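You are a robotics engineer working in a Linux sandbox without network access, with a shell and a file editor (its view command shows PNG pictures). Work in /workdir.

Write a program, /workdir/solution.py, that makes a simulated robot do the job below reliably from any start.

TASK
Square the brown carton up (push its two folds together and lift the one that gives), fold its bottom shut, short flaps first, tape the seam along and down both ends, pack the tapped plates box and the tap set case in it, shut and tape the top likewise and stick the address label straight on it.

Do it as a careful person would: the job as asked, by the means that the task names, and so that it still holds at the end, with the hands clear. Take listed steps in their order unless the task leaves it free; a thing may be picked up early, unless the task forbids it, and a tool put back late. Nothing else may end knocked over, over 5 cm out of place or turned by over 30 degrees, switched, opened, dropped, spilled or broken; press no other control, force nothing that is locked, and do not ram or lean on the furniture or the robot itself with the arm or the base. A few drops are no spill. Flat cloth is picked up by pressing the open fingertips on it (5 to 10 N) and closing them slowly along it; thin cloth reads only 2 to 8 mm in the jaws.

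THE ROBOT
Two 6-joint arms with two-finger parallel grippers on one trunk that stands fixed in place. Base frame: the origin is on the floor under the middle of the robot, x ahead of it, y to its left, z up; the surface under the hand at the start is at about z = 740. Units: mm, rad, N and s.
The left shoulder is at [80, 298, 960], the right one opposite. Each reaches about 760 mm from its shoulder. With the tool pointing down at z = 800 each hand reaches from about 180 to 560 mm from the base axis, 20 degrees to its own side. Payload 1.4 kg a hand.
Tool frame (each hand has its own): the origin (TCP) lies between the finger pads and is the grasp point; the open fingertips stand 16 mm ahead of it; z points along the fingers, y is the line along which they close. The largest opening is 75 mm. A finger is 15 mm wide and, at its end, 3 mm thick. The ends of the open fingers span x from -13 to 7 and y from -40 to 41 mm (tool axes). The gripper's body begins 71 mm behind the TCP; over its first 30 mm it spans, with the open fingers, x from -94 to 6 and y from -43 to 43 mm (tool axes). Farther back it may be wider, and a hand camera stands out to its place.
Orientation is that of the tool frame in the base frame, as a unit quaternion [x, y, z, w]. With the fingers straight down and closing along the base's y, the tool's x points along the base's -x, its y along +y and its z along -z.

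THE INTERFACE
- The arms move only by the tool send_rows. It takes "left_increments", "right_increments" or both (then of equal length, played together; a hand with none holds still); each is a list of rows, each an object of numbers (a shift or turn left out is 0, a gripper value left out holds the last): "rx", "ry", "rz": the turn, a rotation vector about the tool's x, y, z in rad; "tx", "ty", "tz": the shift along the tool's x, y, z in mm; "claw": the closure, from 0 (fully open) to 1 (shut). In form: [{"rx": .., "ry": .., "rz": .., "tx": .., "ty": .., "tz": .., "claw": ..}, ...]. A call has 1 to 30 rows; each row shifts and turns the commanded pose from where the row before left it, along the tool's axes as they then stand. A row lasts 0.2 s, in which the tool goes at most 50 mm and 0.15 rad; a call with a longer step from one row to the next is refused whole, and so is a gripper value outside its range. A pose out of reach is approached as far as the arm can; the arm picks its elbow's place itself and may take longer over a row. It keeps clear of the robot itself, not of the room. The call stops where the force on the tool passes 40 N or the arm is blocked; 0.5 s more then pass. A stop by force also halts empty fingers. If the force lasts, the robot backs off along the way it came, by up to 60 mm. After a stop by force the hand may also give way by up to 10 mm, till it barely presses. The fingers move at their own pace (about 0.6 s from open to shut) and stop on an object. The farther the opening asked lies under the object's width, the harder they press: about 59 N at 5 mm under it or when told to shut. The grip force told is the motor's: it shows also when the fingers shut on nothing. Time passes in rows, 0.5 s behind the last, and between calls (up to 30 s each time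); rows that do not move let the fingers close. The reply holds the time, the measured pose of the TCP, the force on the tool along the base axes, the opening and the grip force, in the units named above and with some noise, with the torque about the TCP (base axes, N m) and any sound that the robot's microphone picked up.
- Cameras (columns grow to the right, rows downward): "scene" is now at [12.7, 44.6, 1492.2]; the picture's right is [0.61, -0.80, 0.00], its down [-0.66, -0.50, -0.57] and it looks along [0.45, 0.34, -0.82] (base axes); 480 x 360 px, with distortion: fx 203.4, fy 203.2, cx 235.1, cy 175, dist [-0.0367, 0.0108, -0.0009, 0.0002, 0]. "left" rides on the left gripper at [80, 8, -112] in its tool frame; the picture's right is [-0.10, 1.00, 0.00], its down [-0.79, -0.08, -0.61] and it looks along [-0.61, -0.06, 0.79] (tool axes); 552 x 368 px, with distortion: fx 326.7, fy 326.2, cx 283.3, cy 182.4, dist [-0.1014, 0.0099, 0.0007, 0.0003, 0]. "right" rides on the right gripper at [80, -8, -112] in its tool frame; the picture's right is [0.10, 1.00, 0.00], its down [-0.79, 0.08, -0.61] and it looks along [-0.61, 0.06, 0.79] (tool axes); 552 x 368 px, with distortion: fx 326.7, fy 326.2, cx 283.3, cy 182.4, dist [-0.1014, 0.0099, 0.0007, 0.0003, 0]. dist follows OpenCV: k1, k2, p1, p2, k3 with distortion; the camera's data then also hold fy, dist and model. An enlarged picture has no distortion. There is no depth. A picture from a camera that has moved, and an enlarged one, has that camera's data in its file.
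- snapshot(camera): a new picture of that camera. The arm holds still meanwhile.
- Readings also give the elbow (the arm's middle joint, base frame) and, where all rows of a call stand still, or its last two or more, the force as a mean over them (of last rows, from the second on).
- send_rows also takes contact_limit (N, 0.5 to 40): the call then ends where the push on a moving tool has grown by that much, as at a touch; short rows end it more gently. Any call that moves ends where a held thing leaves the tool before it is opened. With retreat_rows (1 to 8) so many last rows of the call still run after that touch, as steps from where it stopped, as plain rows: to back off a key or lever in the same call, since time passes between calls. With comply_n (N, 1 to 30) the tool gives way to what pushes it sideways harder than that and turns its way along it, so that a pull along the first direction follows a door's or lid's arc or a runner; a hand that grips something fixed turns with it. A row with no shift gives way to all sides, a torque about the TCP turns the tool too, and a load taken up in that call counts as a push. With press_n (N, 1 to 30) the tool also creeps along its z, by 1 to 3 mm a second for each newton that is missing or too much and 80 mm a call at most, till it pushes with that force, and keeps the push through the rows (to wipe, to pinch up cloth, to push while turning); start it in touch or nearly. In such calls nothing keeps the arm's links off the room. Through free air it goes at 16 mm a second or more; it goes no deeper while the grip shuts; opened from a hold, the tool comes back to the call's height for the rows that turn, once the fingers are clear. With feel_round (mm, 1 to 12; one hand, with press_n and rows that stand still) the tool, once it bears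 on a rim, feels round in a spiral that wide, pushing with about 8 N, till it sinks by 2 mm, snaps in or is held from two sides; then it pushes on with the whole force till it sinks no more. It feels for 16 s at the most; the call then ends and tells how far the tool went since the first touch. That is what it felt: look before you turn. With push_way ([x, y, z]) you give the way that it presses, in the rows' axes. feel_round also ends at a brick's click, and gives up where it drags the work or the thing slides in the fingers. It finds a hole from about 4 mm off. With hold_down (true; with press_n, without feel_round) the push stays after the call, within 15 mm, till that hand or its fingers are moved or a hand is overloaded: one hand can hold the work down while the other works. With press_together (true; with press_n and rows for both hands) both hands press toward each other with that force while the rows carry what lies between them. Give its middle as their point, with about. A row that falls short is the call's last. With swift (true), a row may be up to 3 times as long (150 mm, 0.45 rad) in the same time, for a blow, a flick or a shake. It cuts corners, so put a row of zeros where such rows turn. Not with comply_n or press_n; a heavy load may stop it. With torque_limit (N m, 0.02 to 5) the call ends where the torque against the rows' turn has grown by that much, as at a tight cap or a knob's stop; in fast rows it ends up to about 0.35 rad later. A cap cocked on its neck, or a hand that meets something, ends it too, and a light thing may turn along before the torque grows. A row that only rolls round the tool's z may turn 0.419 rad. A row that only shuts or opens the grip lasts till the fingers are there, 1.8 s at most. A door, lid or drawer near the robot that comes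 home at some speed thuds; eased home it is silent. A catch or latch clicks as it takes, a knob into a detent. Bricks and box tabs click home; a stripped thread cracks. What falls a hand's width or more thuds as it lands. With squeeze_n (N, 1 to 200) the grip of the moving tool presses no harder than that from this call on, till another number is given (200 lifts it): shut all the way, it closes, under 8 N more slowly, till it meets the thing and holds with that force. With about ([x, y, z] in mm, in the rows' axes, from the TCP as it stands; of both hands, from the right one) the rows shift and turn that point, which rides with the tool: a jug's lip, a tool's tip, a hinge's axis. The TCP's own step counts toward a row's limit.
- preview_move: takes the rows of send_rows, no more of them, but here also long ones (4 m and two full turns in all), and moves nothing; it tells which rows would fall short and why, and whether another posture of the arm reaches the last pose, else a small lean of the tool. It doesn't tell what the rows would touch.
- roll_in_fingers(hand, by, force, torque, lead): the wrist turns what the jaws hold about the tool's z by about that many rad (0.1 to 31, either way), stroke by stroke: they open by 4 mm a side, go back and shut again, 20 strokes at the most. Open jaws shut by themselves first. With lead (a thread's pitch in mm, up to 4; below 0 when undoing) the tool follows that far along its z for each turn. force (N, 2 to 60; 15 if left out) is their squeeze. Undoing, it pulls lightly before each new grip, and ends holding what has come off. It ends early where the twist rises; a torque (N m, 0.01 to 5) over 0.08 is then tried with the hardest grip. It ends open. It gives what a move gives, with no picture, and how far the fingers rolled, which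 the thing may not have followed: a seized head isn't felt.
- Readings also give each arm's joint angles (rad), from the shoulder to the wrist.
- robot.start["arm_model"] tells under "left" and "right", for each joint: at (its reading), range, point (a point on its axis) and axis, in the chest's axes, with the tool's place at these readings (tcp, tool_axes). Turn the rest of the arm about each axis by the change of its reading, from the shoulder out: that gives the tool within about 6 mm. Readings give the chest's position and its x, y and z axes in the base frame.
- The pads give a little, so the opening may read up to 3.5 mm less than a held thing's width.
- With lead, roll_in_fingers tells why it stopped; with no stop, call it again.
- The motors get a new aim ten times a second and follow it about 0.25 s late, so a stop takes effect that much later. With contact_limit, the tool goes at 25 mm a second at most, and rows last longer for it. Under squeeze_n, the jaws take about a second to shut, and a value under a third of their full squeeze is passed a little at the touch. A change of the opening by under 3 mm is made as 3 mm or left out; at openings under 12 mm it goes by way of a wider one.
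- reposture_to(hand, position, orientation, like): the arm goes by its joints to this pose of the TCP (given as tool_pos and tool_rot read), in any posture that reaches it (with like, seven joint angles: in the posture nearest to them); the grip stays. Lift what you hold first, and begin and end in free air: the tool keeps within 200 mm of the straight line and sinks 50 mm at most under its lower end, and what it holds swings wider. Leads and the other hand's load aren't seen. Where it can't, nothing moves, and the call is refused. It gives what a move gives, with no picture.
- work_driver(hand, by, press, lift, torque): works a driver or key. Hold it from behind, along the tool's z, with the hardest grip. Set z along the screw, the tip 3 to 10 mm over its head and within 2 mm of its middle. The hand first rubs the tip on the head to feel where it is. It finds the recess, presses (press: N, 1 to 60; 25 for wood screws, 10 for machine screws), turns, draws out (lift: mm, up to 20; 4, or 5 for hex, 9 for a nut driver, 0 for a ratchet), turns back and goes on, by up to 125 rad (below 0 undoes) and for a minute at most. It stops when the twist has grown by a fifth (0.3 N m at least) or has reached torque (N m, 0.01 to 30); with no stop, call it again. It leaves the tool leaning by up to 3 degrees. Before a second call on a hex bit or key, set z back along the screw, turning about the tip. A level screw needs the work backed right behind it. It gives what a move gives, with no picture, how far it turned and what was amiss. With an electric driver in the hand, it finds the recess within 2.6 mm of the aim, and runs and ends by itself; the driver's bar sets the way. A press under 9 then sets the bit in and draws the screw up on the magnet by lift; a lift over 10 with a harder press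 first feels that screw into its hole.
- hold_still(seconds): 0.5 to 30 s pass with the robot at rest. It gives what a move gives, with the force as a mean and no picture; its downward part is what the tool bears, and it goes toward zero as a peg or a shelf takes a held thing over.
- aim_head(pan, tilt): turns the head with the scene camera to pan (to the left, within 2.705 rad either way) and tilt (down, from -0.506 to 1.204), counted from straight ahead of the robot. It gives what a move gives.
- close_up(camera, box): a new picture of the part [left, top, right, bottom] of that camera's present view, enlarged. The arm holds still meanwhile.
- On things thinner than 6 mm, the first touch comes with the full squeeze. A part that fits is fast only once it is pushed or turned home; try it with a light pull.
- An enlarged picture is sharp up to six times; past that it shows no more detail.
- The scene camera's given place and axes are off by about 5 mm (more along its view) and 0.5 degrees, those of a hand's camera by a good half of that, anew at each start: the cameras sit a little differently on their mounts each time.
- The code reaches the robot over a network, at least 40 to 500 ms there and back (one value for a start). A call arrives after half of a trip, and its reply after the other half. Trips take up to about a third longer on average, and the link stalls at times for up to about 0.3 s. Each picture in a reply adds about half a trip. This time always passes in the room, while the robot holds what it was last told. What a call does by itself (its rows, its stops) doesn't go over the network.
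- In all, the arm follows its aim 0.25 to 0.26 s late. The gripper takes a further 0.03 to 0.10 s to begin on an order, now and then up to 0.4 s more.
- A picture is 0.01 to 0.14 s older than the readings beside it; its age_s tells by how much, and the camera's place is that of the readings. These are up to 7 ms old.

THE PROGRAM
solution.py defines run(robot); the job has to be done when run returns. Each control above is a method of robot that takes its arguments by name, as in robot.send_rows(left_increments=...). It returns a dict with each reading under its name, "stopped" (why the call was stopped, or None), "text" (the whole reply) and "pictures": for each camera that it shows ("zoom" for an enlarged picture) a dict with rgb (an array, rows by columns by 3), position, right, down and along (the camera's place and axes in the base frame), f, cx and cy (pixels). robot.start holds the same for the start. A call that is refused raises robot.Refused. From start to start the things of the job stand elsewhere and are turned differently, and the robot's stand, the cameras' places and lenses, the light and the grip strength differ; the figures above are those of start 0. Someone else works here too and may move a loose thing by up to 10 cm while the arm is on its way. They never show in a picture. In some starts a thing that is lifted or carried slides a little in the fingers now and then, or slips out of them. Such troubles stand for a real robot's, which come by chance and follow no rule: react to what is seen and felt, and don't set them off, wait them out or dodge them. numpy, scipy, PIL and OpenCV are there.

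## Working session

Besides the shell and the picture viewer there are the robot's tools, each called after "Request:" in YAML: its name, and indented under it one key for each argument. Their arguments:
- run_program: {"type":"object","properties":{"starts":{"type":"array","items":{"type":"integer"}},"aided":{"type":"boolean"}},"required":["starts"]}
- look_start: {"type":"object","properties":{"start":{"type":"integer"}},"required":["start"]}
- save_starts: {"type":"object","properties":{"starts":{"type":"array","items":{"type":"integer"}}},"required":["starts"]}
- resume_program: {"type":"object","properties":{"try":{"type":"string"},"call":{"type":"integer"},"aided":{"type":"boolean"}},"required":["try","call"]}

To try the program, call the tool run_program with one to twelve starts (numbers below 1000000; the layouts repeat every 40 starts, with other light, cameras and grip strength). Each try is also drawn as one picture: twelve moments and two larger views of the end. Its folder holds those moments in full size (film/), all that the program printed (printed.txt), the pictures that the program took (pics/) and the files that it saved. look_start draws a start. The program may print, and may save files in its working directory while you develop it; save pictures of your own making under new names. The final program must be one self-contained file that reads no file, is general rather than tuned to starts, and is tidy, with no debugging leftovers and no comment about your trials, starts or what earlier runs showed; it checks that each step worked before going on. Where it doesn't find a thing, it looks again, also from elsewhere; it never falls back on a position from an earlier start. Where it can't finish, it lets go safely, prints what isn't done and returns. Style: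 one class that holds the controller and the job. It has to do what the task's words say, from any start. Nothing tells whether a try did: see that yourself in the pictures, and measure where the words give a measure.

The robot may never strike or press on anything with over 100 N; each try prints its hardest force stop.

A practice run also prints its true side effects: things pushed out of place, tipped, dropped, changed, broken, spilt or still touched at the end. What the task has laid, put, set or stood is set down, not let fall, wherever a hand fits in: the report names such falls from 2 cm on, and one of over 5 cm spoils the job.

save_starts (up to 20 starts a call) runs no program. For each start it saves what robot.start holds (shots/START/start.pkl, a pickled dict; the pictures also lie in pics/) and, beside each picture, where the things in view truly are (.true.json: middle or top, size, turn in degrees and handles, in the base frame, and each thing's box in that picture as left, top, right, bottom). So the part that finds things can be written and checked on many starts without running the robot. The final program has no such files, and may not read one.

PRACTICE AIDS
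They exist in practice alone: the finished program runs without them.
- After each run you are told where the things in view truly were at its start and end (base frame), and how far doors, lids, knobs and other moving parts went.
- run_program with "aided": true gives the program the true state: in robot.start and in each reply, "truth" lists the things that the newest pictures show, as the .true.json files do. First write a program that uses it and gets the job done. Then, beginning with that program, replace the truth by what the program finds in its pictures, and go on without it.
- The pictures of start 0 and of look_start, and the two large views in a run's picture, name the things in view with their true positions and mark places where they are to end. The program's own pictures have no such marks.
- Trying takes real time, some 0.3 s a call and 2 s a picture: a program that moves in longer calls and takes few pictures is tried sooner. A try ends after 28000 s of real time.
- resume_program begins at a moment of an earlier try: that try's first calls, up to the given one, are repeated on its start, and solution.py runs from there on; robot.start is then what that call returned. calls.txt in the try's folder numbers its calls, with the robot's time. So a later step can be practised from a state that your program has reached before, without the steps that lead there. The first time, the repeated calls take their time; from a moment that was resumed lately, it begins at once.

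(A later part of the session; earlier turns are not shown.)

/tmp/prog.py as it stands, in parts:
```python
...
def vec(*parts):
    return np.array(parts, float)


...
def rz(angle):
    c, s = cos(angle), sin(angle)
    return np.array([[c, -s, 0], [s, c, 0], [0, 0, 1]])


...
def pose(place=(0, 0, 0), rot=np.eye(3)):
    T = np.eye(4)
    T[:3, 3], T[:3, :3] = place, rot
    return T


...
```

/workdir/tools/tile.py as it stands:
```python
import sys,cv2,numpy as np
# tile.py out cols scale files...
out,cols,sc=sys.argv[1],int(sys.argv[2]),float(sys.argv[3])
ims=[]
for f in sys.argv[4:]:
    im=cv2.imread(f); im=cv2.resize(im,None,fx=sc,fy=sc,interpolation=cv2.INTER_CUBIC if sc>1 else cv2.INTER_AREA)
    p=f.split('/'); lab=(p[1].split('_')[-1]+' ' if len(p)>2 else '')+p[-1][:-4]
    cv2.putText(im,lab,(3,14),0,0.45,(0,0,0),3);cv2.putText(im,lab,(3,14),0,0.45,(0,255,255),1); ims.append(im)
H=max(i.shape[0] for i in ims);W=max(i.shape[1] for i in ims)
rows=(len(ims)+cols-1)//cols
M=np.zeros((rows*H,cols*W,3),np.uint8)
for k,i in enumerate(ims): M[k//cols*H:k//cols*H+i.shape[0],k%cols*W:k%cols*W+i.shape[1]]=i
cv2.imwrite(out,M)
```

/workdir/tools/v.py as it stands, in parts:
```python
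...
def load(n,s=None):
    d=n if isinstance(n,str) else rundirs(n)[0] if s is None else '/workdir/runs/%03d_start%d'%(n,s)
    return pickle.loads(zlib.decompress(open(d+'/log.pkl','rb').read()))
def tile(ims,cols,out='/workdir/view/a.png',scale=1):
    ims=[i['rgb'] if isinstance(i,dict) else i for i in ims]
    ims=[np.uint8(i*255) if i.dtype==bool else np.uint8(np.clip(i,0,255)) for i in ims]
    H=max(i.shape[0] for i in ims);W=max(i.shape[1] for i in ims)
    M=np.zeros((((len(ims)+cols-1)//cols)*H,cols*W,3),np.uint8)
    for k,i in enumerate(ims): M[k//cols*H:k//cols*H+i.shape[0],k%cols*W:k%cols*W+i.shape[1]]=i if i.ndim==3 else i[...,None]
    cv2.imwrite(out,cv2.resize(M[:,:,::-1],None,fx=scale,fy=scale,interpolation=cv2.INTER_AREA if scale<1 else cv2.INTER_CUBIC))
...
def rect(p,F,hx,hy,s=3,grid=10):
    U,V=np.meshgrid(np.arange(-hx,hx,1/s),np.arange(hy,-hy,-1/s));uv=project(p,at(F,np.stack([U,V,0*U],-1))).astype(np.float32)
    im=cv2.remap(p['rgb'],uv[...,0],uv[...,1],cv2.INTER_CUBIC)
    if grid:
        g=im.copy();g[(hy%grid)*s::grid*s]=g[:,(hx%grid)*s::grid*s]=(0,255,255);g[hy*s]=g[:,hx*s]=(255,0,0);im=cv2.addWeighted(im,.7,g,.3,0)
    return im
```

```bash
cd /workdir && cat runs/009_start19/printed.txt | cut -c1-220 | head -50; cat runs/010_start19/printed.txt | cut -c1-220| head -40; ls runs/009_start19/pics runs/010_start19/pics; python3 tools/tile.py view/a.png 4 0.7 runs/009_start19/pics/*zoom*.png runs/010_start19/pics/*zoom*.png
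```

```text
#4 down l p[396.  117.9 757.8] e[-1.  -0.8  7.5] F[-1.9  5.3  7. ] o0.0 r p[ 397.3 -268.8  760. ] e[ 0.3 -1.6  2.5] F[-0.5  0.2  0.4] o0.0
#5 in l p[396.5 105.2 758. ] e[-0.5  1.5  7.7] F[-0.6 10.  11.7] o0.0 r p[ 397.2 -255.8  759. ] e[ 0.2 -1.6  1.7] F[-0.3 -0.6  0.4] o0.0
   carton [412.0, -10.0, 742.0] -90.0 0 bb=0 fb=0 lb=0 bt=0 ft=0 lt=0 bw=178 lw=2
#6 in l p[396.6 104.8 758.1] e[-0.4  1.1  7.8] F[-0.5  6.9  8. ] o0.0 r p[ 397.2 -250.   758. ] e[ 0.2 -2.8  0.8] F[ 0.7 -2.3  0. ] o0.0
   carton [412.0, -8.0, 742.0] -90.0 0 bb=0 fb=0 lb=0 bt=0 ft=0 lt=0 bw=178 lw=2
#8 20 l p[396.6 104.9 758. ] e[-0.4  1.2  7.7] F[-0.5 10.3  9.4] o0.0 r p[ 396.9 -244.8  794.7] e[ -0.1 -15.1  -2.9] F[ 0.3 -6.1  0.4] o0.0
   carton [412.0, -7.0, 752.0] -90.0 6 bb=0 fb=-0 lb=0 bt=0 ft=-0 lt=0 bw=178 lw=2
#9 45 r p[ 393.3 -232.4  840.3] e[ -3.7 -31.8  -2.9] F[ -0.2 -11.8   2.1] o0.0
   carton [409.0, -4.0, 766.0] -90.0 14 bb=0 fb=-0 lb=0 bt=0 ft=-0 lt=0 bw=178 lw=2
   carton [410.0, -7.0, 744.0] -90.0 1 bb=0 fb=-0 lb=0 bt=0 ft=-0 lt=0 bw=178 lw=2
#12 70 r p[ 391.5 -181.9  873.3] e[ -5.5 -26.9   1. ] F[ 0.1 -7.4  8.6] o0.0
   carton [408.0, -8.0, 742.0] -90.0 0 bb=0 fb=0 lb=0 rb=-0 bt=0 ft=0 lt=0 bw=122 lw=58 rw=58
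   carton [407.0, -8.0, 742.0] -90.0 0 bb=0 fb=0 lb=0 rb=-0 bt=0 ft=0 lt=0 bw=153 lw=27 rw=27
#15 90 r p[ 394.1 -121.   879.7] e[-2.9 -8.8 -0.1] F[-1.5 -2.   1.4] o0.0
   carton [407.0, -8.0, 743.0] -89.0 1 bb=0 fb=0 lb=0 rb=-0 bt=0 ft=0 lt=0 bw=92 lw=88 rw=88
   carton [407.0, -8.0, 742.0] -88.0 0 bb=0 fb=0 lb=0 rb=-0 bt=0 ft=0 lt=0 bw=124 lw=56 rw=56
#18 105 r p[396.2 -84.9 874.8] e[-0.8 -5.  -0.8] F[-2.1 -2.6  0.4] o0.0
   carton [410.0, -9.0, 743.0] -88.0 1 bb=0 fb=0 lb=0 rb=-0 bt=0 ft=0 lt=0 bw=76 lw=104 rw=104
   carton [409.0, -9.0, 742.0] -89.0 0 bb=0 fb=0 lb=0 rb=-0 bt=0 ft=0 lt=0 bw=111 lw=69 rw=69
#21 115 r p[395.  -64.2 868.6] e[-2.  -4.8  0.5] F[-1.1 -1.9  0.7] o0.0
   carton [410.0, -9.0, 744.0] -89.0 1 bb=0 fb=0 lb=0 rb=-0 bt=0 ft=0 lt=1 rt=-0 bw=65 lw=115 rw=115
   carton [409.0, -9.0, 743.0] -89.0 0 bb=0 fb=0 lb=0 rb=-0 bt=0 ft=0 lt=1 rt=-0 bw=102 lw=78 rw=78
   carton [409.0, -9.0, 743.0] -89.0 0 bb=0 fb=0 lb=0 rb=-0 bt=0 ft=0 lt=1 rt=-0 bw=102 lw=78 rw=78
#1 back 65 r p[ 396.6 -158.2  869.7] e[-0.4  0.9 -1. ] F[ 0.5  0.2 -0.6] o0.0
   carton [409.0, -9.0, 742.0] -89.0 0 bb=0 fb=0 lb=0 bt=0 ft=0 lt=1 bw=107 lw=73
#2 back 45 r p[ 398.1 -199.8  843.9] e[1.1 0.8 0.7] F[-0.6  0.3  0.5] o0.0
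   carton [409.0, -9.0, 742.0] -89.0 0 bb=0 fb=0 lb=0 bt=0 ft=0 lt=1 bw=122 lw=58
#3 125 r p[391.3 -53.2 856.6] e[ -5.7 -12.7  -0.6] F[-1.4 -4.9  0.4] o0.0 l p[396.3 104.2 758. ] e[ 0.  -0.1  0. ] F[0.  7.2 7.4] o0.0
   carton [407.0, -23.0, 748.0] -90.0 3 bb=0 fb=0 lb=0 rb=-0 bt=-0 ft=0 lt=3 rt=-0 bw=50 lw=130 rw=130
#7 back 85 r p[ 397.2 -121.5  878.8] e[ 0.2  1.6 -0.6] F[1.6 0.  0.3] o0.0
   carton [407.0, -12.0, 742.0] -90.0 0 bb=0 fb=0 lb=0 rb=-0 bt=-0 ft=0 lt=1 rt=-0 bw=91 lw=89 rw=89
#8 back 65 r p[ 397.8 -163.8  867. ] e[ 0.8  1.3 -1.1] F[1.  0.3 0. ] o0.0
   carton [407.0, -12.0, 742.0] -90.0 0 bb=0 fb=0 lb=0 rb=-0 bt=-0 ft=0 lt=1 rt=-0 bw=96 lw=84 rw=84
#9 back 45 r p[ 398.5 -199.6  844. ] e[1.5 1.  0.8] F[0.5 0.  0.5] o0.0
   carton [407.0, -12.0, 742.0] -90.0 0 bb=0 fb=0 lb=0 rb=-0 bt~-0 ft=0 lt=1 rt=-0 bw=96 lw=84 rw=84
#10 135 r p[391.6 -47.9 851.4] e[ -5.4 -24.1   8.2] F[ 2.3 -9.2 15.3] o0.0 l p[396.4 104.  758. ] e[ 0.1 -0.3  0. ] F[0.1 8.5 5.8] o0.0
   carton [404.0, -28.0, 749.0] -91.0 4 bb=0 fb=0 lb=0 rb=-0 bt=-0 ft=0 lt=3 rt=-0 bw=45 lw=135 rw=135
#13 back 85 r p[ 396.7 -121.8  877.3] e[-0.3  1.3 -2.1] F[ 1.6  0.1 -0.2] o0.0
   carton [404.0, -14.0, 742.0] -91.0 0 bb=0 fb=0 lb=0 rb=-0 bt=-0 ft=0 lt=1 rt=-0 bw=88 lw=92 rw=92
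#14 back 65 r p[ 396.7 -164.3  867.1] e[-0.3  0.8 -1. ] F[ 1.6 -0.2  0. ] o0.0
   carton [404.0, -14.0, 742.0] -91.0 0 bb=0 fb=0 lb=0 rb=-0 bt=-0 ft=0 lt=1 rt=-0 bw=88 lw=92 rw=92
#15 back 45 r p[ 397.2 -199.4  843.8] e[0.2 1.2 0.6] F[ 0.3 -0.3 -0.5] o0.0
   carton [404.0, -14.0, 742.0] -91.0 0 bb=0 fb=0 lb=0 rb=-0 bt=-0 ft=0 lt=1 rt=-0 bw=88 lw=92 rw=92
   carton [404.0, -14.0, 742.0] -91.0 0 bb=0 fb=0 lb=0 rb=-0 bt=-0 ft=0 lt=1 rt=-0 bw=88 lw=92 rw=92
runs/009_start19/pics:
000_left.json
000_left.png
000_right.json
000_right.png
000_scene.json
000_scene.png
002_scene.json
002_scene.png
008_zoom.json
008_zoom.png
012_zoom.json
012_zoom.png
016_zoom.json
016_zoom.png
020_zoom.json
020_zoom.png
024_zoom.json
024_zoom.png
028_zoom.json
028_zoom.png

runs/010_start19/pics:
037_scene.json
037_scene.png
038_zoom.json
038_zoom.png
046_zoom.json
046_zoom.png
```

View /workdir/view/a.png

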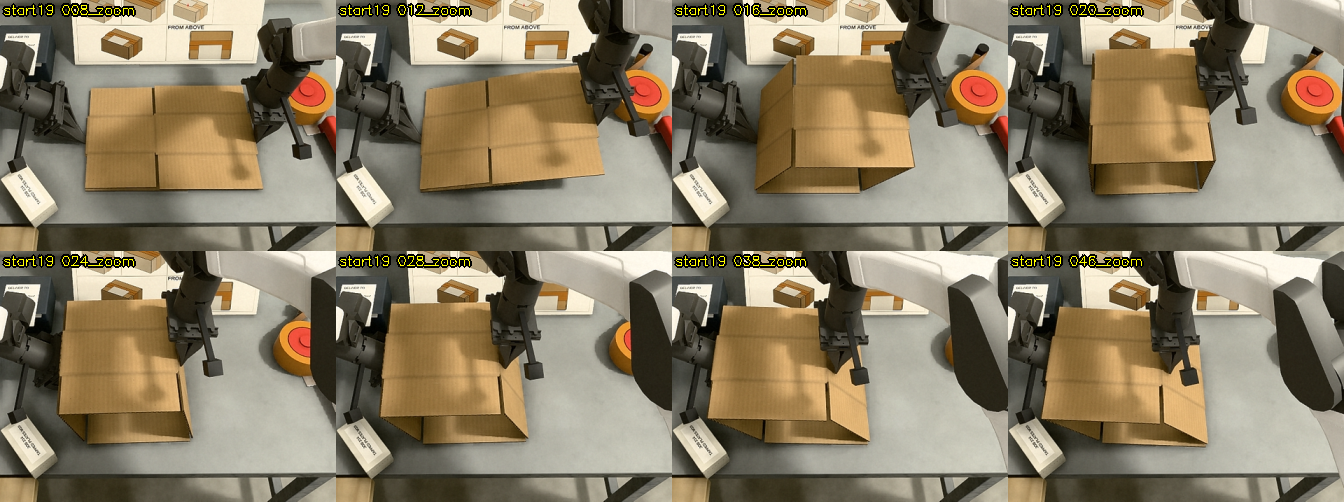

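```bash
cd /workdir && cat > /tmp/t.py <<'EOF'
exec(open('/workdir/tools/v.py').read())
ims=[]
def top(p):
    im=rect(p,pose((500,50,740),rz(-90)),800,400,1,100);return cv2.resize(im,None,fx=.33,fy=.33,interpolation=cv2.INTER_AREA)
for r,s in ((44,0),(44,5),(43,3)):
    D=load(r,s);ims.append(top([p for p in D['pics'] if p['camera']=='scene'][1]))
for s in (1,2,4,7,10,13,15,16,18):
    sh=pickle.load(open('/workdir/shots/%d/start.pkl'%s,'rb'))['pictures']['scene']
    p={'rgb':np.asarray(sh['rgb']),'pose':pose(sh['position'], np.column_stack([sh['right'], sh['down'], sh['along']])),'dist':sh['dist'],'focus':vec(sh['f'],sh['fy']),'middle':vec(sh['cx'],sh['cy'])}
    ims.append(top(p))
tile(ims,3)
EOF
python3 /tmp/t.py
```

```text
(no output)
```

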